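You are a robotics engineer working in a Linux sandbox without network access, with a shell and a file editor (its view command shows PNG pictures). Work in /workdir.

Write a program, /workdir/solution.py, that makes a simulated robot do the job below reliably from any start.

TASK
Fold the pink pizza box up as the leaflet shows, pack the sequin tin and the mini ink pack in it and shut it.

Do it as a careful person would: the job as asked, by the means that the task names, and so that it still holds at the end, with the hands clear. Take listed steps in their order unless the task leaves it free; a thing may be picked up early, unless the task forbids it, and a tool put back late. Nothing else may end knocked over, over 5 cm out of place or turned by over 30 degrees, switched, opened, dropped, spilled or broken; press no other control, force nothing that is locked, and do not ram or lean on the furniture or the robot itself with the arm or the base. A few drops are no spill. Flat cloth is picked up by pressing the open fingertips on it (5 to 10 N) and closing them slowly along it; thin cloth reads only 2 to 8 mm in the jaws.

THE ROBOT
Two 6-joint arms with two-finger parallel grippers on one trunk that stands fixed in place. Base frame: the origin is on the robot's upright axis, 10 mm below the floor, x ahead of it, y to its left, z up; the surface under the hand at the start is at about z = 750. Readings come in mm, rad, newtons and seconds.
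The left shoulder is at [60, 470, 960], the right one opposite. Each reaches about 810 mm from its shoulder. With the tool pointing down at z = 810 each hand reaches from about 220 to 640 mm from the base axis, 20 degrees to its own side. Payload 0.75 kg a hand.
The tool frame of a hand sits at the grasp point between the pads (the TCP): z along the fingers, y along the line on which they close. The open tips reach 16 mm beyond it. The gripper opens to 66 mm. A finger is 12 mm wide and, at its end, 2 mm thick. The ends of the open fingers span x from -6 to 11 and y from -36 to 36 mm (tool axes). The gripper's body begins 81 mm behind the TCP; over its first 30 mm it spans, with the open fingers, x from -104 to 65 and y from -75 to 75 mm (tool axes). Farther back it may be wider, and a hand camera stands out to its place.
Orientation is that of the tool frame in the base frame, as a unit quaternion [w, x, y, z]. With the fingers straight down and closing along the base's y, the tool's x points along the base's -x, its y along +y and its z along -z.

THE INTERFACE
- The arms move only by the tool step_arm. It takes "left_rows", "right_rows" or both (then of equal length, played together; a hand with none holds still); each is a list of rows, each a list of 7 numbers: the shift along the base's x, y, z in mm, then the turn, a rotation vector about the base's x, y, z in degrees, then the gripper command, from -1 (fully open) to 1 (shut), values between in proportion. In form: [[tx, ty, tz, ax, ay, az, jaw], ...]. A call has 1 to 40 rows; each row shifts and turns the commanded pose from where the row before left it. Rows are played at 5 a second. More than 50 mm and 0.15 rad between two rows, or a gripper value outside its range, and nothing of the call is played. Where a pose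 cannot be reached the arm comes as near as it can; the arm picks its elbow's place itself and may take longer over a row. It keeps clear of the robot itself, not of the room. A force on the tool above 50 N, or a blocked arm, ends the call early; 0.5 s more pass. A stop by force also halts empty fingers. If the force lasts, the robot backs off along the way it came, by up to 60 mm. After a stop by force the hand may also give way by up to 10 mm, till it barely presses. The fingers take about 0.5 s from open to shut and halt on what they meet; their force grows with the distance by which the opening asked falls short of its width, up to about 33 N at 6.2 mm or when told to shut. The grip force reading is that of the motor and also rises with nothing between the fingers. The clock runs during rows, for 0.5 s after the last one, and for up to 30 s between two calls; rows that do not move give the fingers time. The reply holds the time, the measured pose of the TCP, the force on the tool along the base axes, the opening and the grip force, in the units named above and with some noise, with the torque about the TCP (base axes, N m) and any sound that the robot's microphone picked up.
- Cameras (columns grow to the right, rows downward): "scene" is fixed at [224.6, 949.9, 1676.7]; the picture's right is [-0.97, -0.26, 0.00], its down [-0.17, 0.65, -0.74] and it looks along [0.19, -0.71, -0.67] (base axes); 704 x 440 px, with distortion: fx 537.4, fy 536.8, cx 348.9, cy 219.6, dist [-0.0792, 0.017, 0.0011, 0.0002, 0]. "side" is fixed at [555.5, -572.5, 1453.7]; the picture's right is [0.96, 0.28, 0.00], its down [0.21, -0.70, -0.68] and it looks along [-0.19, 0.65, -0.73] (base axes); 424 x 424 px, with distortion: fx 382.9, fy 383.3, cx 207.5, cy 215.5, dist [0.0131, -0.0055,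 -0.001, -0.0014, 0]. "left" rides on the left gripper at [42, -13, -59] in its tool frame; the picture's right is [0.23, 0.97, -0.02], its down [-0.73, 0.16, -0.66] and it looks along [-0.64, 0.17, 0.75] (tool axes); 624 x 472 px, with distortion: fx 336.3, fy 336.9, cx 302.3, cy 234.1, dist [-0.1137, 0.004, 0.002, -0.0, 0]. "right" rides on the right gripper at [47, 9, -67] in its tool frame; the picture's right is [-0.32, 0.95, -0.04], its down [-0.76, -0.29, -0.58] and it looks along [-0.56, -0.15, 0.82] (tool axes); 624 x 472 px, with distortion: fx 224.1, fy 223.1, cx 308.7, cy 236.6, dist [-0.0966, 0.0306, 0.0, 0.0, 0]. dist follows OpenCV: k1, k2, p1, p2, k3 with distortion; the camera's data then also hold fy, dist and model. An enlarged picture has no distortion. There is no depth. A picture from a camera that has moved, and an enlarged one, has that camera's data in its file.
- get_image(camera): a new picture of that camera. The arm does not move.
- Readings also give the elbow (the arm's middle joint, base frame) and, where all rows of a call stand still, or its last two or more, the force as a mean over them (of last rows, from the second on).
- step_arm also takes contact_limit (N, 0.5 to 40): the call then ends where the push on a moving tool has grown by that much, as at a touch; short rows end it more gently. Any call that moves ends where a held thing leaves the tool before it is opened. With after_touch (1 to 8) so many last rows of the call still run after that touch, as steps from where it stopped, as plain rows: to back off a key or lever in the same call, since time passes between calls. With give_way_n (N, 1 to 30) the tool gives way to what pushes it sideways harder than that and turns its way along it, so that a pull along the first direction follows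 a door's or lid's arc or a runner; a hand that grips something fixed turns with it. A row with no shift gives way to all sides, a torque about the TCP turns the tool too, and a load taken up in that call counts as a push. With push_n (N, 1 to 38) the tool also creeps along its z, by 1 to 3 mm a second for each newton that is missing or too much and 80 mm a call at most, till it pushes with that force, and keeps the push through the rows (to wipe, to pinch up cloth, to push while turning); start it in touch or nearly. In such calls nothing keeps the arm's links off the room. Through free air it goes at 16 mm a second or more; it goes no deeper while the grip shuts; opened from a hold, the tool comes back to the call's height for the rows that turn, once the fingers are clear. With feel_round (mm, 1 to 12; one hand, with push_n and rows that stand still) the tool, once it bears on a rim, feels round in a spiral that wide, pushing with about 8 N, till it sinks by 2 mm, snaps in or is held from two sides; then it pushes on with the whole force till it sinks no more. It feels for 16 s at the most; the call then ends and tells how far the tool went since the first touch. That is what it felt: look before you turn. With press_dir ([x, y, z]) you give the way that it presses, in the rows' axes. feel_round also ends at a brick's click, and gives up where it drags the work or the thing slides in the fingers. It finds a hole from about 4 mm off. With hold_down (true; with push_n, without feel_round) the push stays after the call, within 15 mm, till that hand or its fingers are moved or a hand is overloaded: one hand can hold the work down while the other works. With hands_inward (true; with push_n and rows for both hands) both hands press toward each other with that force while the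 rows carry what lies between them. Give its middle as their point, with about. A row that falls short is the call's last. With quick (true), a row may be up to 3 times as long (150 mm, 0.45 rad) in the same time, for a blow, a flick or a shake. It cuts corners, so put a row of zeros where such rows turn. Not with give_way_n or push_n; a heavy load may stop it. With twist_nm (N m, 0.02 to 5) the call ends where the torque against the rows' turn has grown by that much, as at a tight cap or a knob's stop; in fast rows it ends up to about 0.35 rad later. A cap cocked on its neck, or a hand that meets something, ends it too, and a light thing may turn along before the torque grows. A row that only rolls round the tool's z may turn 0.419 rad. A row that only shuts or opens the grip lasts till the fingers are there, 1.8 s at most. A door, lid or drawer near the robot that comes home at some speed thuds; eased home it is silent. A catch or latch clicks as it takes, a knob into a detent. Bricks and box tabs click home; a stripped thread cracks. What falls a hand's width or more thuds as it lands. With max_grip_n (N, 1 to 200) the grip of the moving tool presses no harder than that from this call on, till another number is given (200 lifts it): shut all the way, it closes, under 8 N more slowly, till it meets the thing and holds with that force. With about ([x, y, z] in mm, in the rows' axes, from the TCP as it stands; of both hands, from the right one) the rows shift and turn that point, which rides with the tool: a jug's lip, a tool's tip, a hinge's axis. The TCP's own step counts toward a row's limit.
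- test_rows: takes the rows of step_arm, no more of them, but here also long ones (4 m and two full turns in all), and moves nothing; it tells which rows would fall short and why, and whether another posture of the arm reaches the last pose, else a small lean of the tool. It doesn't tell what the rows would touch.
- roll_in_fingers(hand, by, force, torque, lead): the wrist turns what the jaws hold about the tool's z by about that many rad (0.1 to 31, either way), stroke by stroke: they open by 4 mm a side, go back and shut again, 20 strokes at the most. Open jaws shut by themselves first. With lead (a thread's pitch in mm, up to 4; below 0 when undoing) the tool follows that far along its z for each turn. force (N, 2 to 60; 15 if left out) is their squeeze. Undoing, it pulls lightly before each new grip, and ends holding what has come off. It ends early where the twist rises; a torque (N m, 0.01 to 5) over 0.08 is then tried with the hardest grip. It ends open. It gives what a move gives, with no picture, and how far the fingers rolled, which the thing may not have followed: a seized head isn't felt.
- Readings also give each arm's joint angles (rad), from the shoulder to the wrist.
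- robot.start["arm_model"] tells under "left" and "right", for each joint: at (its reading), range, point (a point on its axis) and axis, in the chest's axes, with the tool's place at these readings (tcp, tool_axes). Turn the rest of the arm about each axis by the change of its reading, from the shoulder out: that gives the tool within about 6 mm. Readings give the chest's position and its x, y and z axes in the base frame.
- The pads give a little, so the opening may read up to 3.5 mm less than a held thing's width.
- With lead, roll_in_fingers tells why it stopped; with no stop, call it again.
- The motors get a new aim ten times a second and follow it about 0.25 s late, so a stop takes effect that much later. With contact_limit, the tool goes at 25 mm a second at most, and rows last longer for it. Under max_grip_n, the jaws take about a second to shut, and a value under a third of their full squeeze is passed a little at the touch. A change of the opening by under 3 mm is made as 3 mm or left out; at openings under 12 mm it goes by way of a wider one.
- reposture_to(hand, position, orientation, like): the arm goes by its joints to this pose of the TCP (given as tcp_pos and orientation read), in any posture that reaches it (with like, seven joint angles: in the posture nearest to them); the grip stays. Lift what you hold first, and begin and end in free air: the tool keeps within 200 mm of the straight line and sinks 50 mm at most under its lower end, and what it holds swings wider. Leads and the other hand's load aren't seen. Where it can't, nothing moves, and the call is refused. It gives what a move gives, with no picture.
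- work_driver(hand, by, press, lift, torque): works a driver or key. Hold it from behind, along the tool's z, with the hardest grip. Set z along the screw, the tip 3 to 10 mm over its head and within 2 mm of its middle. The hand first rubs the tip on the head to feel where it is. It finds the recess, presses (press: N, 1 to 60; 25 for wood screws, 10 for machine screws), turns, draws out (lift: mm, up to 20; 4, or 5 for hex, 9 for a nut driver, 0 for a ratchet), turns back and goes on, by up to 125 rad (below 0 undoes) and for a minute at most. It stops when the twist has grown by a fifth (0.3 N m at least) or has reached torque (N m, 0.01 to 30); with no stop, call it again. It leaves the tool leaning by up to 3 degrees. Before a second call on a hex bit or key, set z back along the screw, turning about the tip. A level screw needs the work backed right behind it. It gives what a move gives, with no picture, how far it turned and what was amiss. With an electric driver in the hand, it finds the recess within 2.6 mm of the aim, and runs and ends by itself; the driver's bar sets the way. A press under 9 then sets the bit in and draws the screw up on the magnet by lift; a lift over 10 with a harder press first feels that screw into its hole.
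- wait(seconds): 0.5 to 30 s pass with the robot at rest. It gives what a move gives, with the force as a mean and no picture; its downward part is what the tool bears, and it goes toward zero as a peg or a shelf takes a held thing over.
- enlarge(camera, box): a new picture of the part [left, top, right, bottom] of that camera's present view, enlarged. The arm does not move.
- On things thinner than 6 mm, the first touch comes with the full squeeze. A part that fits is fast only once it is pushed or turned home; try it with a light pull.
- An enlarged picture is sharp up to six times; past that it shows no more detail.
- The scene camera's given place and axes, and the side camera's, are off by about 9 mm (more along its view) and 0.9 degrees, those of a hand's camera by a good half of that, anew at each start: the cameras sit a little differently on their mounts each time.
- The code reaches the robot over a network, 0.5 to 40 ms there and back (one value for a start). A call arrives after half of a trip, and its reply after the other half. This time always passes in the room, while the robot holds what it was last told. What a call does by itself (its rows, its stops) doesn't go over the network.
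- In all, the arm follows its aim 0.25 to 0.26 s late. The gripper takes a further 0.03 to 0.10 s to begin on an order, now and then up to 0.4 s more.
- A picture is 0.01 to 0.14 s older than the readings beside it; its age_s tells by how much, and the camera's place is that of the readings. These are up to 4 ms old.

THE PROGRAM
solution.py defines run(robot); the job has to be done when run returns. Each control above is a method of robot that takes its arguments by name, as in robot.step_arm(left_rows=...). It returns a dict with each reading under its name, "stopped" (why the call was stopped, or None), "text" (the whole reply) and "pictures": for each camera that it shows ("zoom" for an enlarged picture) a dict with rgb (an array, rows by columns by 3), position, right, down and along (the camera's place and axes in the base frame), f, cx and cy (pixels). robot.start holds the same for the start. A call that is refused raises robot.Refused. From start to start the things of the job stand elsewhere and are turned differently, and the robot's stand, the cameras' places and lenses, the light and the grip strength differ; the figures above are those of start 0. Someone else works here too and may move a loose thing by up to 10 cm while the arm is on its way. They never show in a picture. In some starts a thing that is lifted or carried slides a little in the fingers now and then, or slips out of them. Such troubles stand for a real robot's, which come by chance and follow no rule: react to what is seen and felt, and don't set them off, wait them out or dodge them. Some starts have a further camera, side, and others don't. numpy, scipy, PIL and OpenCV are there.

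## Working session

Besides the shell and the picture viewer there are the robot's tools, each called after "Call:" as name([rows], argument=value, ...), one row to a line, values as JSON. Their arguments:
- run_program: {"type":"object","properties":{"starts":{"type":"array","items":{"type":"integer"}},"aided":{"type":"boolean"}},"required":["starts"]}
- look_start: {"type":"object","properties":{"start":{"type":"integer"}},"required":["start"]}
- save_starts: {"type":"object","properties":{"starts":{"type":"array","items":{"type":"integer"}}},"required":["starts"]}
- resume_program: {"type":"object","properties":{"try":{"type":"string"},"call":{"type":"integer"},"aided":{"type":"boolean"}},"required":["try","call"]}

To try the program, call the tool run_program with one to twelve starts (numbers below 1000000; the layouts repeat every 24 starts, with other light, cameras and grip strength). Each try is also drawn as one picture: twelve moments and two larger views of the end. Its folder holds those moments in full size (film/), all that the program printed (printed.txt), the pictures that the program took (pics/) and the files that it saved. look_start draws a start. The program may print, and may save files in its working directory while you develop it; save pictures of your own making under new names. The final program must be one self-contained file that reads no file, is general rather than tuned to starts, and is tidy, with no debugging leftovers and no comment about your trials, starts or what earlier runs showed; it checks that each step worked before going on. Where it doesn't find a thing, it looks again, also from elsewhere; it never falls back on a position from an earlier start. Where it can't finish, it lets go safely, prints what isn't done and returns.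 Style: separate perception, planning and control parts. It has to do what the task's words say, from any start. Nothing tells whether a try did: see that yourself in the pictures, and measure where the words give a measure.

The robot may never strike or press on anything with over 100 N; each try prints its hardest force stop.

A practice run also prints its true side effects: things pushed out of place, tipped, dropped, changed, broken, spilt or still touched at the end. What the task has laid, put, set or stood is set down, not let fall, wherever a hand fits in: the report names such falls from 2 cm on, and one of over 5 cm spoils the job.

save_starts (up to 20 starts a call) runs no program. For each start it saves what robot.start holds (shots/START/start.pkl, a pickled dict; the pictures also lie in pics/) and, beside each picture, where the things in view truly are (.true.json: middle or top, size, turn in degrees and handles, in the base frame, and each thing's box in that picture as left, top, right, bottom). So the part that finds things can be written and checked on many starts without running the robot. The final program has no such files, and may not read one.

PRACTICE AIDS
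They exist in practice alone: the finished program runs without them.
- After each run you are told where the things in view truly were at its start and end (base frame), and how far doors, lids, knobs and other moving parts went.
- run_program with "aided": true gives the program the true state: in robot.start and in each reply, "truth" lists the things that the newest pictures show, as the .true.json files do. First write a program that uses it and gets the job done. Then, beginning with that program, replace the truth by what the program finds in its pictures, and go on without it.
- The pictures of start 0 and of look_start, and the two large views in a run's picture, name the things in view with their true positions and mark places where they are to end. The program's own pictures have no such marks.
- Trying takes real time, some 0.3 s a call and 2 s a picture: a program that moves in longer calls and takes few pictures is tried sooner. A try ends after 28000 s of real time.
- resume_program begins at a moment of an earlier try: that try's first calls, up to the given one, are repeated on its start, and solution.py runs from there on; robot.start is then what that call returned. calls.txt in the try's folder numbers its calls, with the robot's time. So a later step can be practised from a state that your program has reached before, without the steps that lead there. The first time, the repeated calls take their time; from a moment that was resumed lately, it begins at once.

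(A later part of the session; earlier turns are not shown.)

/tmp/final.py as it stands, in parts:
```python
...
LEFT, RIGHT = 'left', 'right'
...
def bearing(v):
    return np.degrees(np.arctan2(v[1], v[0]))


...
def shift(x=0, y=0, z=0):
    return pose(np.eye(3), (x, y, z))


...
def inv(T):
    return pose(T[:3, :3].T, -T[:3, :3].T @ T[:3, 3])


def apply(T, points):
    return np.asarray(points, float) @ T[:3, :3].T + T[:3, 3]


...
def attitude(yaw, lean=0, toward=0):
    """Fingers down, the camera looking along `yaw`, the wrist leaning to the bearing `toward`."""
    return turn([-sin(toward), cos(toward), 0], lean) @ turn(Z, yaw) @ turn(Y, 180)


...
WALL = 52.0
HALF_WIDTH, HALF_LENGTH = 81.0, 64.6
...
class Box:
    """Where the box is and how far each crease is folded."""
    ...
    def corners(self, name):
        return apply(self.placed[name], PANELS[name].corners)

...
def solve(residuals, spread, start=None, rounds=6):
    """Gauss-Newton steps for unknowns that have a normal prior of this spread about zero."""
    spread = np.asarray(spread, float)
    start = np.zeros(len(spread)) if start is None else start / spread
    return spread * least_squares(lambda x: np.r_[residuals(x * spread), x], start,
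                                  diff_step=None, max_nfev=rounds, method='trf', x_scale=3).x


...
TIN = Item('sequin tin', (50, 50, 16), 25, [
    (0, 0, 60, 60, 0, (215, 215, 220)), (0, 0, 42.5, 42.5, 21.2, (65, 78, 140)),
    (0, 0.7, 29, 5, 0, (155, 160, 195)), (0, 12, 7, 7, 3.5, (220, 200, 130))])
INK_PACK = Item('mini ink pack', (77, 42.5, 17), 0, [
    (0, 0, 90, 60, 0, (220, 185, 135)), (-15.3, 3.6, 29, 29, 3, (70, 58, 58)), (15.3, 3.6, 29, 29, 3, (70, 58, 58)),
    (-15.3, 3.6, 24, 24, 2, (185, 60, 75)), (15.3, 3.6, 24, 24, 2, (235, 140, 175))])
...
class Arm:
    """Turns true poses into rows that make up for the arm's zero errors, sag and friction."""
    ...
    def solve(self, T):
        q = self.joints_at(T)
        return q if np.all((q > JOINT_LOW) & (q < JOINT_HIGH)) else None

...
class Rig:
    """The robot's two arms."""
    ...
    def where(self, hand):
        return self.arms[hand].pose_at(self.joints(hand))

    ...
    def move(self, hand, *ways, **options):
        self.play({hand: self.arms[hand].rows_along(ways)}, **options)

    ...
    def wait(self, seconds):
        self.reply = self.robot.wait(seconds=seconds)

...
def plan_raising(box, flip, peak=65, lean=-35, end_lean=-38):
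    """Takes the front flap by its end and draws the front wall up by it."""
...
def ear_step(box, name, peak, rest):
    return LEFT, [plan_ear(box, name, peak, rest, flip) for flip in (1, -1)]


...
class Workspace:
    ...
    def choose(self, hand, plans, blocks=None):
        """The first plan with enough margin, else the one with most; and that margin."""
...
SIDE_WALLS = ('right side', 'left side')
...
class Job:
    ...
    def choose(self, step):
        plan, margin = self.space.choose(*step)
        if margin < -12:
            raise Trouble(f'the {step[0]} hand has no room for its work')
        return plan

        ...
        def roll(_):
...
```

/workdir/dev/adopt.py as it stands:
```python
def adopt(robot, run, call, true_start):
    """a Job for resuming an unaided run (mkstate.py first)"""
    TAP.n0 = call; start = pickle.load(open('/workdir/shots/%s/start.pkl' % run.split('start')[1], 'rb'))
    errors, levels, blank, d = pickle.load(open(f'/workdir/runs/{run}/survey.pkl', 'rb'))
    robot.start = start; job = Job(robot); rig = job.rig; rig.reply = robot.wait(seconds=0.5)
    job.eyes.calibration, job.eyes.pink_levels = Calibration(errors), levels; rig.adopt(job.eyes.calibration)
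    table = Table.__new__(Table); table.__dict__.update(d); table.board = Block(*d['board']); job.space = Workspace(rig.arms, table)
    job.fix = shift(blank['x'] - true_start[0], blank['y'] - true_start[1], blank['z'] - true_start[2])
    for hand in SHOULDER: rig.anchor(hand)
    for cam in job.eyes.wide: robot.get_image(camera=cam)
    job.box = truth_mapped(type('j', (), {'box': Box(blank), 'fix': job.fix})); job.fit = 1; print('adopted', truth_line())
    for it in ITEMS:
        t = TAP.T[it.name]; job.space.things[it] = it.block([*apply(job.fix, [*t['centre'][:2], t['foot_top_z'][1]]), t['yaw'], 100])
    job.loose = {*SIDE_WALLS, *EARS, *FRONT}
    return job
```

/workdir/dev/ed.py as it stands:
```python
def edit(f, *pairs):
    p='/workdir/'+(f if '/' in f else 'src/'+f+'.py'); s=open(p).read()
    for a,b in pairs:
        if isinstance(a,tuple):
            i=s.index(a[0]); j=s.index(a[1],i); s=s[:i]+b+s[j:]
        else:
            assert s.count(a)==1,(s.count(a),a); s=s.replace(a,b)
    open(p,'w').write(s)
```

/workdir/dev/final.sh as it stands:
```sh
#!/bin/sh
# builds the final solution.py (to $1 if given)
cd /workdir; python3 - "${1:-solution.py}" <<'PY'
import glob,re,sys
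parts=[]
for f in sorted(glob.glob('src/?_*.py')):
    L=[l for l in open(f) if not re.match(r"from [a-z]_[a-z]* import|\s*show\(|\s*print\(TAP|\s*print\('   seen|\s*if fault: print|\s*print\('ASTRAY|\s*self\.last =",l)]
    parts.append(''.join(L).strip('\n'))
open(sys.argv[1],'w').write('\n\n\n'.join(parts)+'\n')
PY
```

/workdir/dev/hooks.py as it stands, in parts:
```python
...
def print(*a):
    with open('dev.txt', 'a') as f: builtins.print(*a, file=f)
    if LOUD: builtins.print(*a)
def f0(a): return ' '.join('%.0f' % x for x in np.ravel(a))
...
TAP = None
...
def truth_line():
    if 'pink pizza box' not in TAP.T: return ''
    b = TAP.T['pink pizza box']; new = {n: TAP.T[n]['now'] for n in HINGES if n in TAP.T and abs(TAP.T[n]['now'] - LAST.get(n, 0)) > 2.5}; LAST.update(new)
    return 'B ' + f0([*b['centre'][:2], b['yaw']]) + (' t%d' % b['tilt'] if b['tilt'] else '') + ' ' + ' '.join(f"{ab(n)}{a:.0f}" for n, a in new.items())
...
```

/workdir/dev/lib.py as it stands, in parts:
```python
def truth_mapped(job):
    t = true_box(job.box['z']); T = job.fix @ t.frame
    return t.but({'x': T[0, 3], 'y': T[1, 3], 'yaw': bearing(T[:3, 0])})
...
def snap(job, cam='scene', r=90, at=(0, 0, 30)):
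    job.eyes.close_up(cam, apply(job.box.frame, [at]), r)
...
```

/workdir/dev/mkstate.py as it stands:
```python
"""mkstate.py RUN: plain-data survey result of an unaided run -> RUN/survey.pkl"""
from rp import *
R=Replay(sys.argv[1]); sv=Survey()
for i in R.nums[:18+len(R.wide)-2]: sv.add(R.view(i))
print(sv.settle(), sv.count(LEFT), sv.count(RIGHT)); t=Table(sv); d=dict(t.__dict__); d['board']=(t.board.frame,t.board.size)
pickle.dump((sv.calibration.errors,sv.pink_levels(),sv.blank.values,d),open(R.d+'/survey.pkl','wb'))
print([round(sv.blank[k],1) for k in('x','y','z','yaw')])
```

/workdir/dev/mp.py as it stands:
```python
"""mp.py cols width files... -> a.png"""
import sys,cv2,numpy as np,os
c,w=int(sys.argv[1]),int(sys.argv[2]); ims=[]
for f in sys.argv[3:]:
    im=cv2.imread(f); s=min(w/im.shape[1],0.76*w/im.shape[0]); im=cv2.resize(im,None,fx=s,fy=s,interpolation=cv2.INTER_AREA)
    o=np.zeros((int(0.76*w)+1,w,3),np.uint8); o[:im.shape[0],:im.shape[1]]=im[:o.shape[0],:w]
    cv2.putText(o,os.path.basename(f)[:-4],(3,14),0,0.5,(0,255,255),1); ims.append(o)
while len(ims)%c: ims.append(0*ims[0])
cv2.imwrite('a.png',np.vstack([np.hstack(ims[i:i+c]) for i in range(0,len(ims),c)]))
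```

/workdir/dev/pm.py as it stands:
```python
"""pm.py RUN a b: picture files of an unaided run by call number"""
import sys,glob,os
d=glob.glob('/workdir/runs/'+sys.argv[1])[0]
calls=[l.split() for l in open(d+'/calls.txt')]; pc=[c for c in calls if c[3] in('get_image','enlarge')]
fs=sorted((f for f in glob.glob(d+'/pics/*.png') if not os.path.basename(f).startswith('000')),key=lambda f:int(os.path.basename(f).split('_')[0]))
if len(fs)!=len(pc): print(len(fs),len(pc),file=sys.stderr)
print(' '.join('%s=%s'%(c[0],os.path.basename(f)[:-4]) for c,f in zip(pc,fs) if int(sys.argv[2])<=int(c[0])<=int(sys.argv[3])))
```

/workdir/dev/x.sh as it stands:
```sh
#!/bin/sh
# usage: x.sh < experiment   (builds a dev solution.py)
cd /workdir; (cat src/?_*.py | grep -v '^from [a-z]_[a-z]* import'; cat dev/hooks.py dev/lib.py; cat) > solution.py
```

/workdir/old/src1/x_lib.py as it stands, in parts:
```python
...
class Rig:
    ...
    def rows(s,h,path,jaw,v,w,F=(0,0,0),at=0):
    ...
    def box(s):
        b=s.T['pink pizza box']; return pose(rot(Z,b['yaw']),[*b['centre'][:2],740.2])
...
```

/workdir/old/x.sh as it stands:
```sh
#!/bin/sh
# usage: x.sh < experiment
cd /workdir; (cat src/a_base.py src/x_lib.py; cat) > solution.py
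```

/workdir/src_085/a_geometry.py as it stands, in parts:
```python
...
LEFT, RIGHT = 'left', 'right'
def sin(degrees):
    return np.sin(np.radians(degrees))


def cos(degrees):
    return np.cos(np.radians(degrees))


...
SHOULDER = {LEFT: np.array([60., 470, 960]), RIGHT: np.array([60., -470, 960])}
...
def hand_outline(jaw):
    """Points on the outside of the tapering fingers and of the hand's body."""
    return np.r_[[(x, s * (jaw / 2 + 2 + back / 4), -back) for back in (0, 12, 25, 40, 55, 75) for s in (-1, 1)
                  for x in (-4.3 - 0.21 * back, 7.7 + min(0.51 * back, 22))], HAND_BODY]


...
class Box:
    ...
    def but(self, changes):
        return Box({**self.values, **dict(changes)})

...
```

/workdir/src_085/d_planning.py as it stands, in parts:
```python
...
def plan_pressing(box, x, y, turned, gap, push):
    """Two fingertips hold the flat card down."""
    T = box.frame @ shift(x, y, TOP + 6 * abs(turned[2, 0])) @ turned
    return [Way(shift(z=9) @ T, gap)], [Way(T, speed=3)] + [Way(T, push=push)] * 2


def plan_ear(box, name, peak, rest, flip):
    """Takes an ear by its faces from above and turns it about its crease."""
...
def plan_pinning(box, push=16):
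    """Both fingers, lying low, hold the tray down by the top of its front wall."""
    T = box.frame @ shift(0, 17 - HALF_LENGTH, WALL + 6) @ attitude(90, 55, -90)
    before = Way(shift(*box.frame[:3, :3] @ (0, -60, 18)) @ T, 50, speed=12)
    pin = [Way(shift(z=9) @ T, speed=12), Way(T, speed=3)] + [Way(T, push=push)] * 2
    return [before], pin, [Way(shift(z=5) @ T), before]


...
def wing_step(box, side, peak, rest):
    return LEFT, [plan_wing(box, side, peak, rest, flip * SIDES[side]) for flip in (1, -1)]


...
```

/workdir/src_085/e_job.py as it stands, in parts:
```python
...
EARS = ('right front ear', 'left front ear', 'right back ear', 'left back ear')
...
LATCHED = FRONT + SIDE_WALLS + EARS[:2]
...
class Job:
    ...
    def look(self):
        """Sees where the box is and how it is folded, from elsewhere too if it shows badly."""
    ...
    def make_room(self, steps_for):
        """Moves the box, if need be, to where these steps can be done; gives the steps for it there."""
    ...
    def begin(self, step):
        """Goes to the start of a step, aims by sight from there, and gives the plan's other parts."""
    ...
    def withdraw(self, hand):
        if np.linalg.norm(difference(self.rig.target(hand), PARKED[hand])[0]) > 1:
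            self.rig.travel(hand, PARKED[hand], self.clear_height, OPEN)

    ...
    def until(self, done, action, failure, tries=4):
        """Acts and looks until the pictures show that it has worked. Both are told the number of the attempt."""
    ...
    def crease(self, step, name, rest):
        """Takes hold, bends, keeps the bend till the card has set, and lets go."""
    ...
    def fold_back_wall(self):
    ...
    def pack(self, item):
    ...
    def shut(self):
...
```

```bash
cd /workdir; dev/final.sh; cat $(ls -d runs/* | tail -1)/dev.txt | cut -c1-200
```

```text
adopted B 397 138 12 LS89 LFE90 LBE88 RS90 RBE73
433  look q0.76 1s B 397 138 12 WT86 | err FW+90 RFE+90 BAD
ears seen 74.1 90.4 true 73.2 88.4
439 take e -1 -0 0 r0.2 F 3 -8 11 w5.5/20 c 0 0 0 t0 FW90 WT86 BW-0 L0 LBE88 RBE73 LS89 RS90
440 tip0 e -1 0 0 r0.4 F 5 -13 -1 w5.5/20 c 0 0 0 t0 FW90 WT86 BW-0 L-0 LBE88 RBE73 LS89 RS90
441 tip1 e -1 4 -5 r0.9 F 7 -15 -5 w6.5/4 c 1 7 3 t3 FW90 WT86 BW3 L-0 LBE88 RBE73 LS89 RS90
442 tip2 e -1 2 -6 r1.1 F 7 -12 -4 w7.0/5 c 1 9 9 t6 FW90 WT86 BW5 L2 LBE88 RBE73 LS89 RS90
443 tip3 e -1 3 -5 r0.9 F 8 -11 -3 w7.5/7 c 1 14 17 t10 FW90 WT86 BW5 L5 LBE88 RBE73 LS89 RS90
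444 tip4 e -4 4 -8 r1.2 F 6 -10 -2 w8.2/11 c -2 20 20 t14 FW90 WT86 BW10 L4 LBE88 RBE74 LS89 RS89
445 tip5 e -5 3 -11 r1.4 F 8 -9 1 w10.2/16 c -3 34 29 t20 FW90 WT86 BW11 L8 LBE88 RBE74 LS89 RS89
446 tip7 e -5 -1 -5 r0.9 F 3 -10 5 w12.5/24 c -3 52 49 t31 FW90 WT86 BW13 L18 LBE88 RBE75 LS89 RS89
447 tip10 e -1 -4 1 r0.6 F 2 -9 17 w15.5/24 c 0 78 64 t39 FW90 WT86 BW14 L26 LBE88 RBE76 LS89 RS89
448 tip13 e -1 -10 17 r-1.5 F -5 -11 28 w18.0/24 c -0 93 80 t51 FW90 WT86 BW16 L35 LBE88 RBE77 LS89 RS89
FAULT 449 stopped in row 3 (left hand): the force on the tool passed its limit at 50 N (the readings
Traceback (most recent call last):
  File "solution.py", line 2420, in run
    try: main(TAP)
         ~~~~^^^^^
  File "solution.py", line 2500, in main
    trial(job, tipping_step)
    ~~~~~^^^^^^^^^^^^^^^^^^^
  File "solution.py", line 2492, in trial
    rig.move(LEFT,*tip[i:j]); tline(job,'tip%d'%i)
    ~~~~~~~~^^^^^^^^^^^^^^^^
  File "solution.py", line 1141, in move
    self.play({hand: self.arms[hand].rows_along(ways)}, **options)
    ~~~~~~~~~^^^^^^^^^^^^^^^^^^^^^^^^^^^^^^^^^^^^^^^^^^^^^^^^^^^^^
  File "solution.py", line 1138, in play
    raise Trouble(fault)
<run_path>.Trouble: stopped in row 3 (left hand): the force on the tool passed its limit at 50 N (the readings are from after the stop); the commanded pose is now the measured one
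```

```bash
cd /workdir/dev; python3 pm.py 085_start254 225 302; sed -n '/^class Tracker/,/^class Eyes/p' ../src/b_perception.py | grep -n "def \|\"\"\""; sed -n '/^def hand_outline/,/^$/p' ../src/a_geometry.py; P=../runs/085_start254/pics; python3 mp.py 4 460 $P/{342_zoom,366_zoom,389_zoom,403_zoom,414_zoom,421_zoom,453_zoom,466_zoom}.png
```

```text
226=263_left 227=264_zoom 233=270_zoom 234=271_zoom 235=272_zoom 238=276_right 239=277_zoom 244=282_left 245=283_zoom 254=293_zoom 255=294_right 256=295_zoom 259=299_left 260=300_zoom 269=310_zoom 270=311_right 271=312_zoom 274=315_left 275=316_zoom 284=326_zoom 285=327_right 286=328_zoom 289=331_left 290=332_zoom 299=342_zoom 300=343_right 301=344_zoom
2:    """Fits the half-folded box to views from calibrated cameras. Reaches and tolerances are in mm."""
4:    def __init__(self, views, calibration, pink_levels, near):
13:    def overlap(self, corners):
14:        """How much more pink than other things there is in the silhouette."""
23:    def slide(self, box):
24:        """Slides and turns the box onto the pink."""
34:    def edges(self, box, reach, without):
37:    def support(self, box, without=(), tolerance=1.5):
38:        """For each panel: how many of its edge points should show, and how many of them do."""
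46:    def evidence(self, box, without=(), tolerance=1.5):
50:    def refine(self, box, spreads, reaches, without=()):
51:        """Adjusts the values named in `spreads` till the edges fit."""
52:        def changed(x):
55:        def residuals(x):
67:    def align(self, box, without):
68:        """Shifts each camera by the little that makes its view agree with the box, for the arms have some play."""
77:    def scan(self, box, names, afresh):
78:        """Tries all angles of these creases from the base outward; afresh, without the panels still to come."""
87:    def locate(self, starts, without=()):
88:        """The place that fits best, searched from these."""
93:    def relocate(self, box):
94:        """The box where it is now; a place far from the known one has to fit clearly better."""
98:    def likeliest(self, guesses, loose, favour=0):
99:        """The one of these boxes that fits best once its place and loose creases are adjusted, the first favoured."""
104:    def track(self, box, expected, loose):
105:        """The box as it is now, and the share of its edges that show.
108:        """
109:        def polish(box, without=()):
def hand_outline(jaw):
    """Points on the outside of the tapering fingers and of the hand's body."""
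    return np.r_[[(x, s * (jaw / 2 + 2 + back / 4), -back) for back in (0, 12, 25, 40, 55, 75) for s in (-1, 1)
                  for x in (-4.3 - 0.21 * back, 7.7 + min(0.51 * back, 22))], HAND_BODY]
```

View /workdir/dev/a.png

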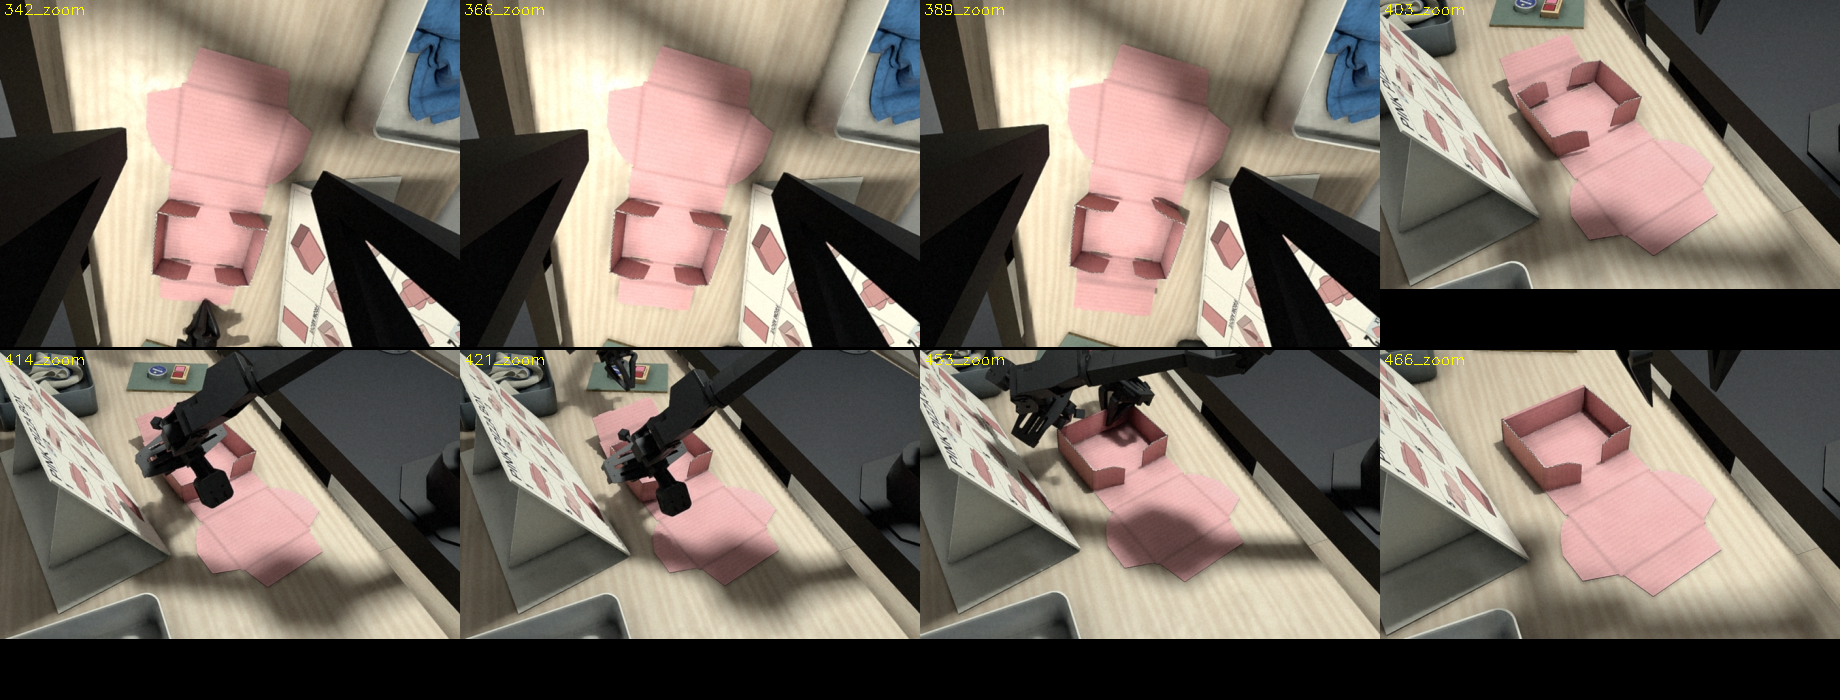

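```bash
cd /workdir/dev; for r in 070_start107 070_start108 070_start109 070_start115 076_start107; do echo == $r; sed -n '/fold_ears done/,/roll_inner_wall done/p' ../runs/$r/dev.txt | grep "RBE[0-9]\|LBE[0-9]\|raise_front" | cut -c1-130; done; cat > t.py <<'E'
from common import *
from d_planning import *
def clear(box,T,jaw,names):
    P=np.array([(x, s*(jaw/2+2+back/4), -back) for back in range(0,80,2) for s in np.linspace(-1,1,7) for x in np.linspace(-4.3-.21*back,7.7+min(.51*back,22),7)])
    P=np.vstack([apply(shift(z=dz)@T,P) for dz in (0,10,20,30)]); out=[]
    for n in names:
        c=box.corners(n); Q=np.vstack([np.linspace(a,b,25) for a,b in zip(c,np.roll(c,1,0))])
        out.append(round(np.linalg.norm(P[:,None]-Q,axis=-1).min()))
    return out
b=Box({'x':0,'y':0,'z':0,'yaw':0,'left side':84,'right side':84,**dict.fromkeys(('right front ear','left front ear','right back ear','left back ear'),88)})
for y in (15,0,-10):
  for lean in (38,30):
    print(y,lean,[(yaw,clear(b,plan_pressing(b,0,y,attitude(yaw,lean,90),4,14)[1][0].T,4,['left back ear','right back ear'])) for yaw in (90,45,0)])
E
python3 t.py;  P=../runs/085_start254/pics; python3 mp.py 4 460 $P/{371_left,372_zoom,377_right,378_zoom}.png
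```

```text
== 070_start107
[564 raise_front_wall done]
620  look q0.76 7s B 373 125 13 FW52 WT6 IW73 LS81 LFE88 RS82 RFE89 RBE80 | err LFE+5 
== 070_start108
[377 raise_front_wall done]
433  look q0.75 6s B 380 123 5 FW52 IW73 LS81 LFE88 RS81 RFE88 RBE84 | err WT-5 LFE+5 
== 070_start109
[748 raise_front_wall done]
804  look q0.74 7s B 340 143 14 FW52 IW77 LS81 LFE86 RS81 RFE88 RBE77 | err WT-5 
== 070_start115
[318 raise_front_wall done]
374  look q0.75 9s B 342 137 14 FW52 WT6 IW73 LS81 LFE86 RS81 RFE89 RBE82 | err WT-6 IW+7 
== 076_start107
[618 raise_front_wall done]
718  look q0.79 8s B 376 120 12 FW52 WT15 IW76 LS81 RS81 RBE71 | err WT-18 IW+17 LFE+7 BAD
15 38 [(90, [9, 9]), (45, [9, 11]), (0, [1, 11])]
15 30 [(90, [10, 10]), (45, [15, 17]), (0, [1, 11])]
0 38 [(90, [8, 8]), (45, [15, 18]), (0, [1, 9])]
0 30 [(90, [16, 16]), (45, [22, 25]), (0, [10, 14])]
-10 38 [(90, [13, 13]), (45, [20, 22]), (0, [8, 11])]
-10 30 [(90, [23, 23]), (45, [27, 30]), (0, [17, 20])]
```

View /workdir/dev/a.png

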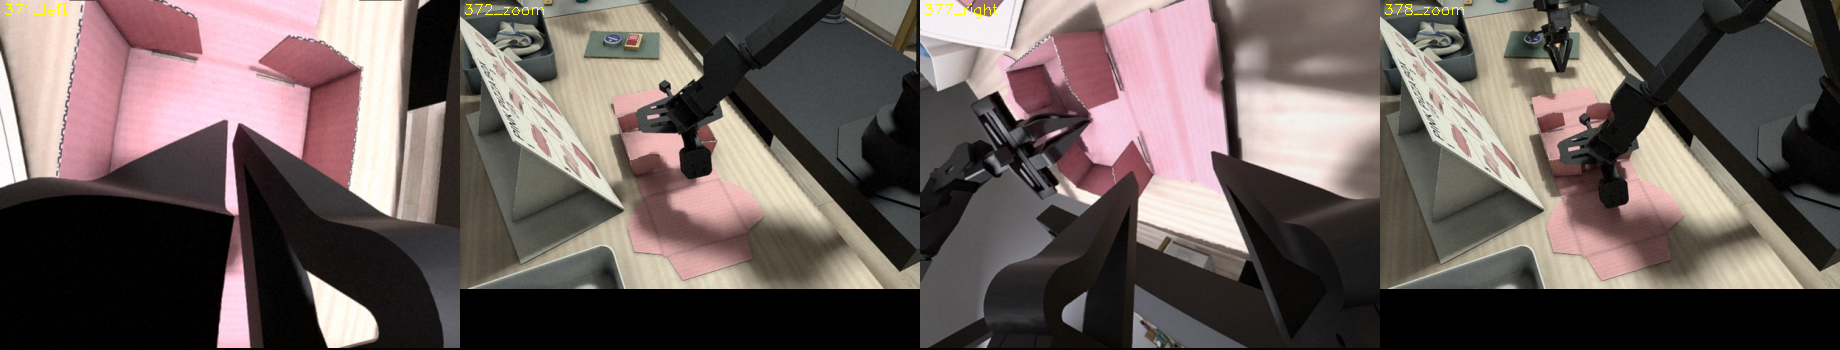

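```bash
cd /workdir/dev; grep -n "HAND_BODY =" -A3 ../src/a_geometry.py; cat > t.py <<'E'
from common import *
from d_planning import *
from scipy.spatial import cKDTree
def cloud(T,jaw):
    B=np.array([(x,y,-z) for x in np.linspace(-104,65,18) for y in np.linspace(-75,75,16) for z in (97,112,127)])
    W=np.array([(45*cos(a),45*sin(a),-z) for a in range(0,360,30) for z in range(127,260,15)])
    return apply(T,np.vstack([hand_outline(jaw),B,W])), apply(T,np.vstack([hand_outline(jaw),W]))
b=Box({'x':397,'y':138,'z':736,'yaw':12,**dict.fromkeys(('left side','right side','front wall','wall top','inner wall','right front ear','left front ear'),90),'right back ear':73,'left back ear':73})
R=cloud(plan_pinning(b)[1][-1].T,50); arms={h:Arm(h) for h in SHOULDER}
for n in ('right back ear','left back ear'):
  for flip in (1,-1):
    pl=plan_ear(b,n,150,90,flip); ws=[w for p in pl for w in p]
    print(n,flip,[round(min(cKDTree(R[i]).query(cloud(w.T,26)[i])[0].min() for w in ws)) for i in (0,1)], all(arms[LEFT].solve(w.T) is not None for w in ws))
b2=b.but({'back wall':36})
for s in ('right','left'):
    ws=[w for p in wing_step(b2,s,155,90)[1][0] for w in p]
    print('wing',s,[round(min(cKDTree(R[i]).query(cloud(w.T,26)[i])[0].min() for w in ws)) for i in (0,1)])
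E
python3 t.py
```

```text
114:HAND_BODY = np.array([(x, s * y, z) for s in (-1, 1) for x, y, z in (
115-    (-15, 75, -97), (15, 75, -97), (-104, 25, -100), (68, 28, -72), (68, 28, -100),
116-    (-30, 35, -190), (30, 35, -190))], float)
117-PLATFORM_FRONT, PLATFORM_TOP, ARM_FOOT_RADIUS = 183, 848, 130
right back ear 1 [3, 30] True
right back ear -1 [28, 34] True
left back ear 1 [28, 34] False
left back ear -1 [3, 30] True
wing right [205, 205]
wing left [205, 205]
```

```bash
cd /workdir/dev; cat > e.py <<'E'
from ed import edit
edit('d_planning',("def plan_pinning(box, push=16):","def plan_pinning(box, lean=55, push=16):"),
("shift(0, 17 - HALF_LENGTH, WALL + 6) @ attitude(90, 55, -90)","shift(0, 17 - HALF_LENGTH, WALL + np.interp(lean, (55, 70), (6, 10))) @ attitude(90, lean, -90)"),
("""def pinning_step(box):
    return RIGHT, [plan_pinning(box)]""","""def pinning_step(box, lean=55):
    return RIGHT, [plan_pinning(box, lean)]"""))
edit('e_job',("    def pry(self, name):",'''    def crease_pinned(self, steps_for, name, rest):
        """Makes a crease while the right hand holds the tray down."""
        pinning, folding = self.make_room(steps_for)
        pin, unpin = self.begin(pinning)
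        self.rig.move(RIGHT, *pin)
        self.crease(folding, name, rest)
        self.rig.move(RIGHT, *unpin)
        self.withdraw(RIGHT)

    def pry(self, name):'''),
(("            pinning, folding = self.make_room(lambda box: [pinning_step(box), wing_step","\n        self.until(lambda attempt: self.box[name] > 91"),
"            self.crease_pinned(lambda box: [pinning_step(box), wing_step(box, side, peak, 90)], name, 92)\n"),
("""        def fold(_):
            self.crease(self.make_room(lambda box: [tipping_step""","""        def fold(_):
            for name in EARS[2:]:
                self.square_ear(name)
            self.crease(self.make_room(lambda box: [tipping_step"""),
("    def fold_lid(self):",'''    def square_ear(self, name):
        """Folds a back ear anew if it has been pushed outward, where it would block the back wall."""
        def fold(attempt):
            peak = min(self.card.peak(90), 150) + 2 * attempt
            self.crease_pinned(lambda box: [pinning_step(box, 68), ear_step(box, name, peak, 90)], name, 90)

        self.until(lambda attempt: self.box[name] > 84 - 2 * attempt, fold, f'the {name} does not stay folded')

    def fold_lid(self):'''))
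E
python3 e.py; diff ../src/e_job.py ../src_085/e_job.py | grep -c .
(cat adopt.py; cat <<'E'
def main(robot):
    job = adopt(robot, '085_start254', 421, (399, 142, 736))
    job.box = job.box.but(dict.fromkeys(LATCHED, 90)); job.loose -= {*LATCHED}
    job.look()
    job.square_ear('right back ear')
    job.box = job.box.but({'left back ear': 83})
    job.fold_back_wall(); job.fold_lid(); job.pack(TIN); job.pack(INK_PACK); job.shut(); builtins.print('DONE')
E
) | ./x.sh
```

```text
31
```

Call:
resume_program(try="085_start254", call=421, aided=true)

```text
start 254: the program ran to its end; ended at 1524 s after 305 calls; force stops 0; side effects: none; picture: runs/088_start254/film.png
truly, at the start (base frame, mm): pink pizza box middle [399.0, 142.0, 736.0], turned 1.0 degrees; sequin tin middle [368.0, -232.0, 751.0], turned -52.0 degrees; pink pizza box inside top [399.0, 144.0, 737.0], turned 1.0 degrees; mini ink pack middle [313.0, -201.0, 751.0], turned -121.0 degrees; small project board middle [340.0, -218.0, 739.0], turned 66.0 degrees; pink pizza box left side middle [292.0, 140.0, 736.0], turned to -0.0 degrees (shut 90.0, open 0.0); pink pizza box left front ear middle [294.0, 49.0, 736.0], turned to -0.0 degrees (shut 90.0, open 0.0); pink pizza box left back ear middle [291.0, 230.0, 736.0], turned to 0.0 degrees (shut 90.0, open 0.0); pink pizza box front wall middle [401.0, 52.0, 736.0], turned to -0.0 degrees (shut 90.0, open 0.0); pink pizza box back wall middle [398.0, 233.0, 736.0], turned to -0.0 degrees (shut 90.0, open 0.0); pink pizza box wall top middle [402.0, 23.0, 736.0], turned to -0.0 degrees (shut 90.0, open 0.0); pink pizza box inner wall middle [402.0, -5.0, 736.0], turned to -0.0 degrees (shut 90.0, open 0.0);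 pink pizza box right side middle [506.0, 144.0, 736.0], turned to -0.0 degrees (shut 90.0, open 0.0); pink pizza box left lid wing middle [299.0, 322.0, 736.0], turned to 0.0 degrees (shut 90.0, open 0.0); pink pizza box lid middle [396.0, 320.0, 736.0], turned to 0.0 degrees (shut 90.0, open 0.0); pink pizza box right front ear middle [508.0, 53.0, 736.0], turned to -0.0 degrees (shut 90.0, open 0.0)
truly, at the end (base frame, mm): pink pizza box middle [386.0, 105.0, 736.0], turned -4.0 degrees; sequin tin middle [417.0, 111.0, 745.0], turned -52.0 degrees; pink pizza box inside top [387.0, 107.0, 737.0], turned -4.0 degrees; mini ink pack middle [355.0, 115.0, 746.0], turned -93.0 degrees; small project board middle [340.0, -218.0, 739.0], turned 66.0 degrees; pink pizza box back wall middle [391.0, 171.0, 762.0], turned to 87.8 degrees (shut 90.0, open 0.0); pink pizza box left back ear middle [337.0, 171.0, 762.0], turned to 89.5 degrees (shut 90.0, open 0.0); pink pizza box wall top middle [382.0, 43.0, 788.0], turned to 96.0 degrees (shut 90.0, open 0.0); pink pizza box right back ear middle [444.0, 164.0, 762.0], turned to 89.5 degrees (shut 90.0, open 0.0); pink pizza box lid middle [387.0, 111.0, 785.0], turned to 95.0 degrees (shut 90.0, open 0.0); pink pizza box front wall middle [382.0, 41.0, 762.0], turned to 89.5 degrees (shut 90.0, open 0.0); pink pizza box left front ear middle [331.0, 47.0, 762.0], turned to 89.6 degrees (shut 90.0, open 0.0); pink pizza box inner wall middle [382.0, 46.0, 762.0], turned to 83.2 degrees (shut 90.0, open 0.0); pink pizza box left lid wing middle [309.0, 114.0, 765.0], turned to 89.2 degrees (shut 90.0, open 0.0); teal dotty washi roll middle [380.0, -560.0, 743.0], turned -125.0 degrees; pink pizza box lid flap middle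 [383.0, 49.0, 760.0], turned to 84.7 degrees (shut 90.0, open 0.0)
truly, parts that move: pink pizza box left side turns from 90 (shut) to 0 (open) degrees: -0 at the start, -0 to 90 on the way, 89.8 at the end; pink pizza box left front ear turns from 90 (shut) to 0 (open) degrees: -0 at the start, -0 to 89.8 on the way, 89.6 at the end; pink pizza box left back ear turns from 90 (shut) to 0 (open) degrees: 0 at the start, 0 to 150 on the way, 89.5 at the end; pink pizza box front wall turns from 90 (shut) to 0 (open) degrees: -0 at the start, -0 to 90.5 on the way, 89.5 at the end; pink pizza box back wall turns from 90 (shut) to 0 (open) degrees: -0 at the start, -1.4 to 90.5 on the way, 87.8 at the end; pink pizza box wall top turns from 90 (shut) to 0 (open) degrees: -0 at the start, -0 to 97.1 on the way, 96 at the end; pink pizza box inner wall turns from 90 (shut) to 0 (open) degrees: -0 at the start, -0 to 93.2 on the way, 83.2 at the end; pink pizza box right side turns from 90 (shut) to 0 (open) degrees: -0 at the start, -0 to 90.4 on the way, 89.9 at the end
DONE
```

```bash
cd /workdir; dev/final.sh; cat $(ls -d runs/* | tail -1)/dev.txt | cut -c1-150 | grep -v carry
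```

```text
adopted B 397 138 12 LS89 LFE90 LBE88 RS90 RBE73
433  look q0.72 1s B 397 138 12 WT86 | err FW+90 RFE+90 BAD
445 crease right back ear e 0 0 1 F7 w1.0/24 B 397 136 12 FW90 WT92 IW88 RBE150
454  look q0.74 2s B 397 136 12 RBE89 | err RFE+90 BAD
466 crease left back ear e 1 -3 -1 F5 w1.0/24 B 396 136 12 LBE150
475  look q0.74 2s B 396 136 12 LBE90 | err RFE+90 BAD
482 crease back wall e 1 -1 0 F14 w6.8/7 B 378 228 12 t85 BW85
489  look q0.70 3s B 391 159 12 BW35 | err RFE+90 BAD
492 latched? 89 89 90
505 crease right lid wing e 2 1 -2 F4 w1.8/24 B 390 157 12 t1 WT97 IW83 L-4 LF-26 RLW152
515  look q0.74 3s B 390 155 11 LF0 RLW91 | err RFE+90 BAD
  move to 410 160 -4
527  look q0.80 1s B 413 163 -4  | err RFE+90 BAD
540 crease left lid wing e 1 3 1 F10 w2.2/24 B 415 162 -6 t2 BW40 L-15 LF-16 LLW151
550  look q0.79 2s B 414 161 -5 BW36 L-4 LF-2 LLW90 | err RFE+90 BAD
557 crease lid flap e 1 -1 1 F11 w1.0/24 B 412 165 -6 t18 L-1 LF93
563  look q0.75 2s B 408 161 -6 LF54 | err RFE+90 BAD
569  item ST [0.88, 0.86] err -1.1 0.1 -0.6 w-1.4 in box 3 -394 22
  move to 386 100 -4
582  look q0.78 1s B 389 107 -4 RFE90 | err  
   seen 0.8 [-0.3  0.6  0. ]
600 set e 1 1 -0 F19 w52.2/6 B 390 107 -4 
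607  look q0.77 1s B 393 105 -3  | err  
614  item ST [0.9, 0.9] err 0.4 1.2 -0.9 w-0.8 in box 28 5 16
620  item MIP [0.73, 0.79] err -0.8 -0.1 -0.2 w0.1 in box -63 -311 23
   seen -0.0 None
Trying again: the mini ink pack has been moved
637  look q0.77 3s B 393 105 -3  | err  
643  item MIP [0.84, 0.81] err -1.1 -0.5 -0.2 w0.2 in box 7 -349 23
   seen 0.8 [-0.2  1.   0. ]
661 set e 0 -0 -0 F18 w39.5/6 B 393 105 -4 
668  look q0.78 1s B 389 104 -5  | err  
675  item MIP [0.88, 0.85] err 0.1 0.9 0.0 w0.7 in box -32 5 18
690 over e 1 2 0 F6 w65.8/0 B 389 103 -5 t1 BW90 L55
711 down e -0 -0 0 F6 w65.8/0 B 387 104 -4 BW87 L79 LF95
711  right e 0 0 1 F7 w50.5/0 B 387 104 -4 
715 flap 90 76 96 88 97 134
717 home e -1 1 -1 F9 w66.0/1 B 387 105 -4 L95 LF85
726  look q0.83 5s B 386 105 -4  | err L-4 LBE-5 RBE-4 
```

```bash
cd /workdir/dev
(cat adopt.py; cat <<'E'
def main(robot):
    job = adopt(robot, '085_start254', 323, (399, 142, 736)); rig = job.rig
    job.box = job.box.but({n: 88 for n in EARS}).but({n: 82 for n in SIDE_WALLS if job.box[n] < 10}); job.look()
    def tl(tag):
        b = truth_mapped(job); print(TAP.n, tag, 'tip', f0(apply(inv(b.frame), rig.where(LEFT)[:3, 3])), truth_line())
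    hold, draw_up = job.make_room(raising_steps); print('yaw', bearing(job.choose(hold)[0][0].T[:3, 1]) - job.box['yaw'])
    rig.move(LEFT, *job.begin(hold)[0]); tl('held')
    lift, back = job.begin(draw_up)
    for i in range(0, len(lift), 6): rig.move(RIGHT, *lift[i:i + 6]); snap(job); tl('lift%d' % i)
    rig.wait(12)
    for i in range(0, len(back), 4): rig.move(RIGHT, *back[i:i + 4]); snap(job); tl('back%d' % i)
    job.withdraw(RIGHT); tl('withdrawn')
    play = Rig.play
    def slow(r, rows, **o):
        for i in range(0, len(rows[LEFT]), 3): play(r, {LEFT: rows[LEFT][i:i + 3]}, **o); i < 9 and tl('leave')
    Rig.play = slow; job.expected = {'front wall': 32, 'inner wall': 7}; job.look()
E
) | ./x.sh
```

```text
(no output)
```

Call:
resume_program(try="085_start254", call=323, aided=true)

```text
start 254: the program ran to its end; ended at 770 s after 59 calls; force stops 0; side effects: none; picture: runs/089_start254/film.png
truly, at the start (base frame, mm): pink pizza box middle [399.0, 142.0, 736.0], turned 1.0 degrees; sequin tin middle [368.0, -232.0, 751.0], turned -52.0 degrees; pink pizza box inside top [399.0, 144.0, 737.0], turned 1.0 degrees; mini ink pack middle [313.0, -201.0, 751.0], turned -121.0 degrees; small project board middle [340.0, -218.0, 739.0], turned 66.0 degrees; pink pizza box left side middle [292.0, 140.0, 736.0], turned to -0.0 degrees (shut 90.0, open 0.0); pink pizza box left front ear middle [294.0, 49.0, 736.0], turned to -0.0 degrees (shut 90.0, open 0.0); pink pizza box left back ear middle [291.0, 230.0, 736.0], turned to 0.0 degrees (shut 90.0, open 0.0); pink pizza box front wall middle [401.0, 52.0, 736.0], turned to -0.0 degrees (shut 90.0, open 0.0); pink pizza box back wall middle [398.0, 233.0, 736.0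], turned to -0.0 degrees (shut 90.0, open 0.0); pink pizza box wall top middle [402.0, 23.0, 736.0], turned to -0.0 degrees (shut 90.0, open 0.0); pink pizza box inner wall middle [402.0, -5.0, 736.0], turned to -0.0 degrees (shut 90.0, open 0.0); pink pizza box right side middle [506.0, 144.0, 736.0], turned to -0.0 degrees (shut 90.0, open 0.0); pink pizza box left lid wing middle [299.0, 322.0, 736.0], turned to 0.0 degrees (shut 90.0, open 0.0); pink pizza box lid middle [396.0, 320.0, 736.0], turned to 0.0 degrees (shut 90.0, open 0.0); pink pizza box right front ear middle [508.0, 53.0, 736.0], turned to -0.0 degrees (shut 90.0, open 0.0)
truly, at the end (base frame, mm): pink pizza box middle [391.0, 201.0, 736.0], turned -6.0 degrees; sequin tin middle [368.0, -232.0, 751.0], turned -52.0 degrees; pink pizza box inside top [391.0, 202.0, 737.0], turned -6.0 degrees; mini ink pack middle [313.0, -201.0, 751.0], turned -121.0 degrees; small project board middle [340.0, -218.0, 739.0], turned 66.0 degrees; pink pizza box lid middle [408.0, 378.0, 736.0], turned to -0.0 degrees (shut 90.0, open 0.0); pink pizza box lid flap middle [417.0, 460.0, 736.0], turned to 0.0 degrees (shut 90.0, open 0.0); pink pizza box left back ear middle [338.0, 270.0, 767.0], turned to 88.5 degrees (shut 90.0, open 0.0); pink pizza box left lid wing middle [312.0, 391.0, 736.0], turned to 0.5 degrees (shut 90.0, open 0.0); pink pizza box right back ear middle [454.0, 258.0, 766.0], turned to 88.9 degrees (shut 90.0, open 0.0); pink pizza box right lid wing middle [505.0, 372.0, 737.0], turned to 1.0 degrees (shut 90.0, open 0.0); pink pizza box back wall middle [400.0, 291.0, 736.0], turned to 0.0 degrees (shut 90.0, open 0.0); pink pizza box left side middle [304.0, 210.0, 762.0], turned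 to 77.5 degrees (shut 90.0, open 0.0); pink pizza box right side middle [475.0, 193.0, 762.0], turned to 81.4 degrees (shut 90.0, open 0.0); pink pizza box left front ear middle [327.0, 144.0, 768.0], turned to 87.5 degrees (shut 90.0, open 0.0); teal dotty washi roll middle [380.0, -560.0, 743.0], turned -125.0 degrees
truly, parts that move: pink pizza box left side turns from 90 (shut) to 0 (open) degrees: -0 at the start, -0 to 135.3 on the way, 77.5 at the end; pink pizza box left front ear turns from 90 (shut) to 0 (open) degrees: -0 at the start, -0.1 to 146.8 on the way, 87.5 at the end; pink pizza box left back ear turns from 90 (shut) to 0 (open) degrees: 0 at the start, -0.4 to 148.6 on the way, 88.5 at the end; pink pizza box front wall turns from 90 (shut) to 0 (open) degrees: -0 at the start, -2.1 to 63 on the way, 33.7 at the end; pink pizza box back wall turns from 90 (shut) to 0 (open) degrees: -0 at the start, -1.1 to 0.3 on the way, 0 at the end; pink pizza box wall top turns from 90 (shut) to 0 (open) degrees: -0 at the start, -3.7 to 12 on the way, 1.3 at the end; pink pizza box inner wall turns from 90 (shut) to 0 (open) degrees: -0 at the start, -0 to 53.1 on the way, 22.3 at the end; pink pizza box right side turns from 90 (shut) to 0 (open) degrees: -0 at the start, -0 to 136.6 on the way, 81.4 at the end
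```

```bash
cd /workdir; dev/final.sh; cat $(ls -d runs/* | tail -1)/dev.txt | cut -c1-150; sed -n 324,346p runs/085_start254/calls.txt | tr '\n' ';'
```

```text
adopted B 393 200 -5 LS78 LFE88 LBE89 RS82 RBE89
335  look q0.81 1s B 393 200 -5  | err WT+13 IW+12 RFE+89 BAD
yaw 180.00000000000003
341 held tip -1 17 1 B 394 199 -6 IW21 RFE90
348 lift0 tip -1 17 1 B 394 199 -6 
350 lift6 tip 0 17 2 B 393 199 -6 WT12 IW53
352 lift12 tip 0 17 2 B 393 199 -6 FW18 WT8 IW41
354 lift18 tip 0 17 2 B 393 199 -6 FW51 WT-0 IW16
356 lift24 tip 0 17 2 B 393 199 -6 FW63 WT-4 IW7
359 back0 tip 0 17 2 B 393 199 -6 FW47 WT0 IW20
361 back4 tip 0 17 2 B 393 199 -6 FW34 IW22
363 back8 tip 0 17 2 B 393 199 -6 
364 withdrawn tip 0 17 2 B 393 199 -6 
365 leave tip 0 14 60 B 391 201 -6 
366 leave tip 2 14 82 B 391 201 -6 
367 leave tip 1 29 96 B 391 201 -6 
368 leave tip -1 43 113 B 391 201 -6 
369 leave tip -2 57 128 B 391 201 -6 
379 leave tip -25 218 297 B 391 201 -6 
382  look q0.77 4s B 391 201 -6  | err WT+10 IW-10 
324 706.2 s step_arm;325 707.1 s step_arm;326 707.1 s get_image;327 707.2 s enlarge;328 709.2 s step_arm;329 711.1 s step_arm;330 714.3 s step_arm;331 715.2 s step_arm;332 715.2 s get_image;333 715.2 s enlarge;334 717.3 s step_arm;335 725.8 s step_arm;336 726.8 s step_arm;337 739.3 s wait;338 743.6 s step_arm;339 746.7 s step_arm;340 748.1 s step_arm;341 755.5 s step_arm;342 756.4 s step_arm;343 756.4 s enlarge;344 756.4 s enlarge;345 756.5 s enlarge;346 771.0 s step_arm;
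```

```bash
cd /workdir/dev; cat > e.py <<'E'
from ed import edit
edit('d_planning',("plan_pressing(box, 0, 15, attitude(yaw, 38, 90), 4, 14)","plan_pressing(box, 0, 0, attitude(yaw, 27, 90), 4, 14)"))
E
python3 e.py; cat > t1.py <<'E'
exec(open('t.py').read().split("b=Box")[0])
b=Box({'x':397,'y':200,'z':736,'yaw':-5,'inner wall':21,'left side':82,'right side':82})
for y,lean in ((15,38),(0,27)):
  for yaw in (90,45,0):
    L=cloud(plan_pressing(b,0,y,attitude(yaw,lean,90),4,14)[1][0].T,4)
    print(y,lean,yaw,[round(min(cKDTree(L[0]).query(cloud(w.T,26)[0])[0].min() for p in plan_raising(b,f) for w in p)) for f in (1,-1)],end='; ')
E
python3 t1.py; echo; ./x.sh < e1.py; timeout 550 python3 fake.py '076_start1[0-3]*' | cut -c1-230; ./final.sh /tmp/final.py; python3 lint.py | head -3; ./final.sh; cp -r ../src ../src_090
```

```text
15 38 90 [104, 104]; 15 38 45 [105, 104]; 15 38 0 [117, 117]; 0 27 90 [71, 71]; 0 27 45 [68, 67]; 0 27 0 [81, 81]; 
107 |side >314 220 -20 >434 220 -4 |fold >410 240 -4 |fron |inne >374 140 12 |back |fold >410 160 -4 |pack >386 100 -4 m5 r14 |pack m5 r14 |shut
108 |side >446 160 17 >398 320 -4 |fold >398 280 -12 |fron |inne >386 140 4 |back |fold >410 160 -4 |pack >374 120 -4 m5 r14 |pack m4 r14 |shut
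109 |side >326 220 5 >410 220 28 |fold >338 220 -4 |fron |inne >326 160 12 |back >326 160 -4 |fold >374 180 -12 |pack >314 140 -4 m5 r14 |pack m5 r14 |shut
115 |side >434 220 -16 >374 220 12 |fold >386 220 -4 |fron |inne >362 140 4 |back |fold >374 160 -12 |pack >374 120 -4 m2 r14 |pack m5 r14 |shut
127 |side >290 140 -3 >434 220 4 |fold >386 220 4 |fron |inne >338 160 12 |back >338 160 -4 |fold >374 180 -12 |pack >350 120 -4 m4 r14 |pack m4 r14 |shut
138 |side >458 180 5 >422 380 -36 |fold >410 280 -12 |fron >398 240 -4 |inne >362 120 -4 |back |fold >374 140 -12 |pack >374 100 -4 m3 r14 |pack m4 r14 |shut
184.148 MB
unused ['__getitem__', 'run']
undefined set()
long []
```

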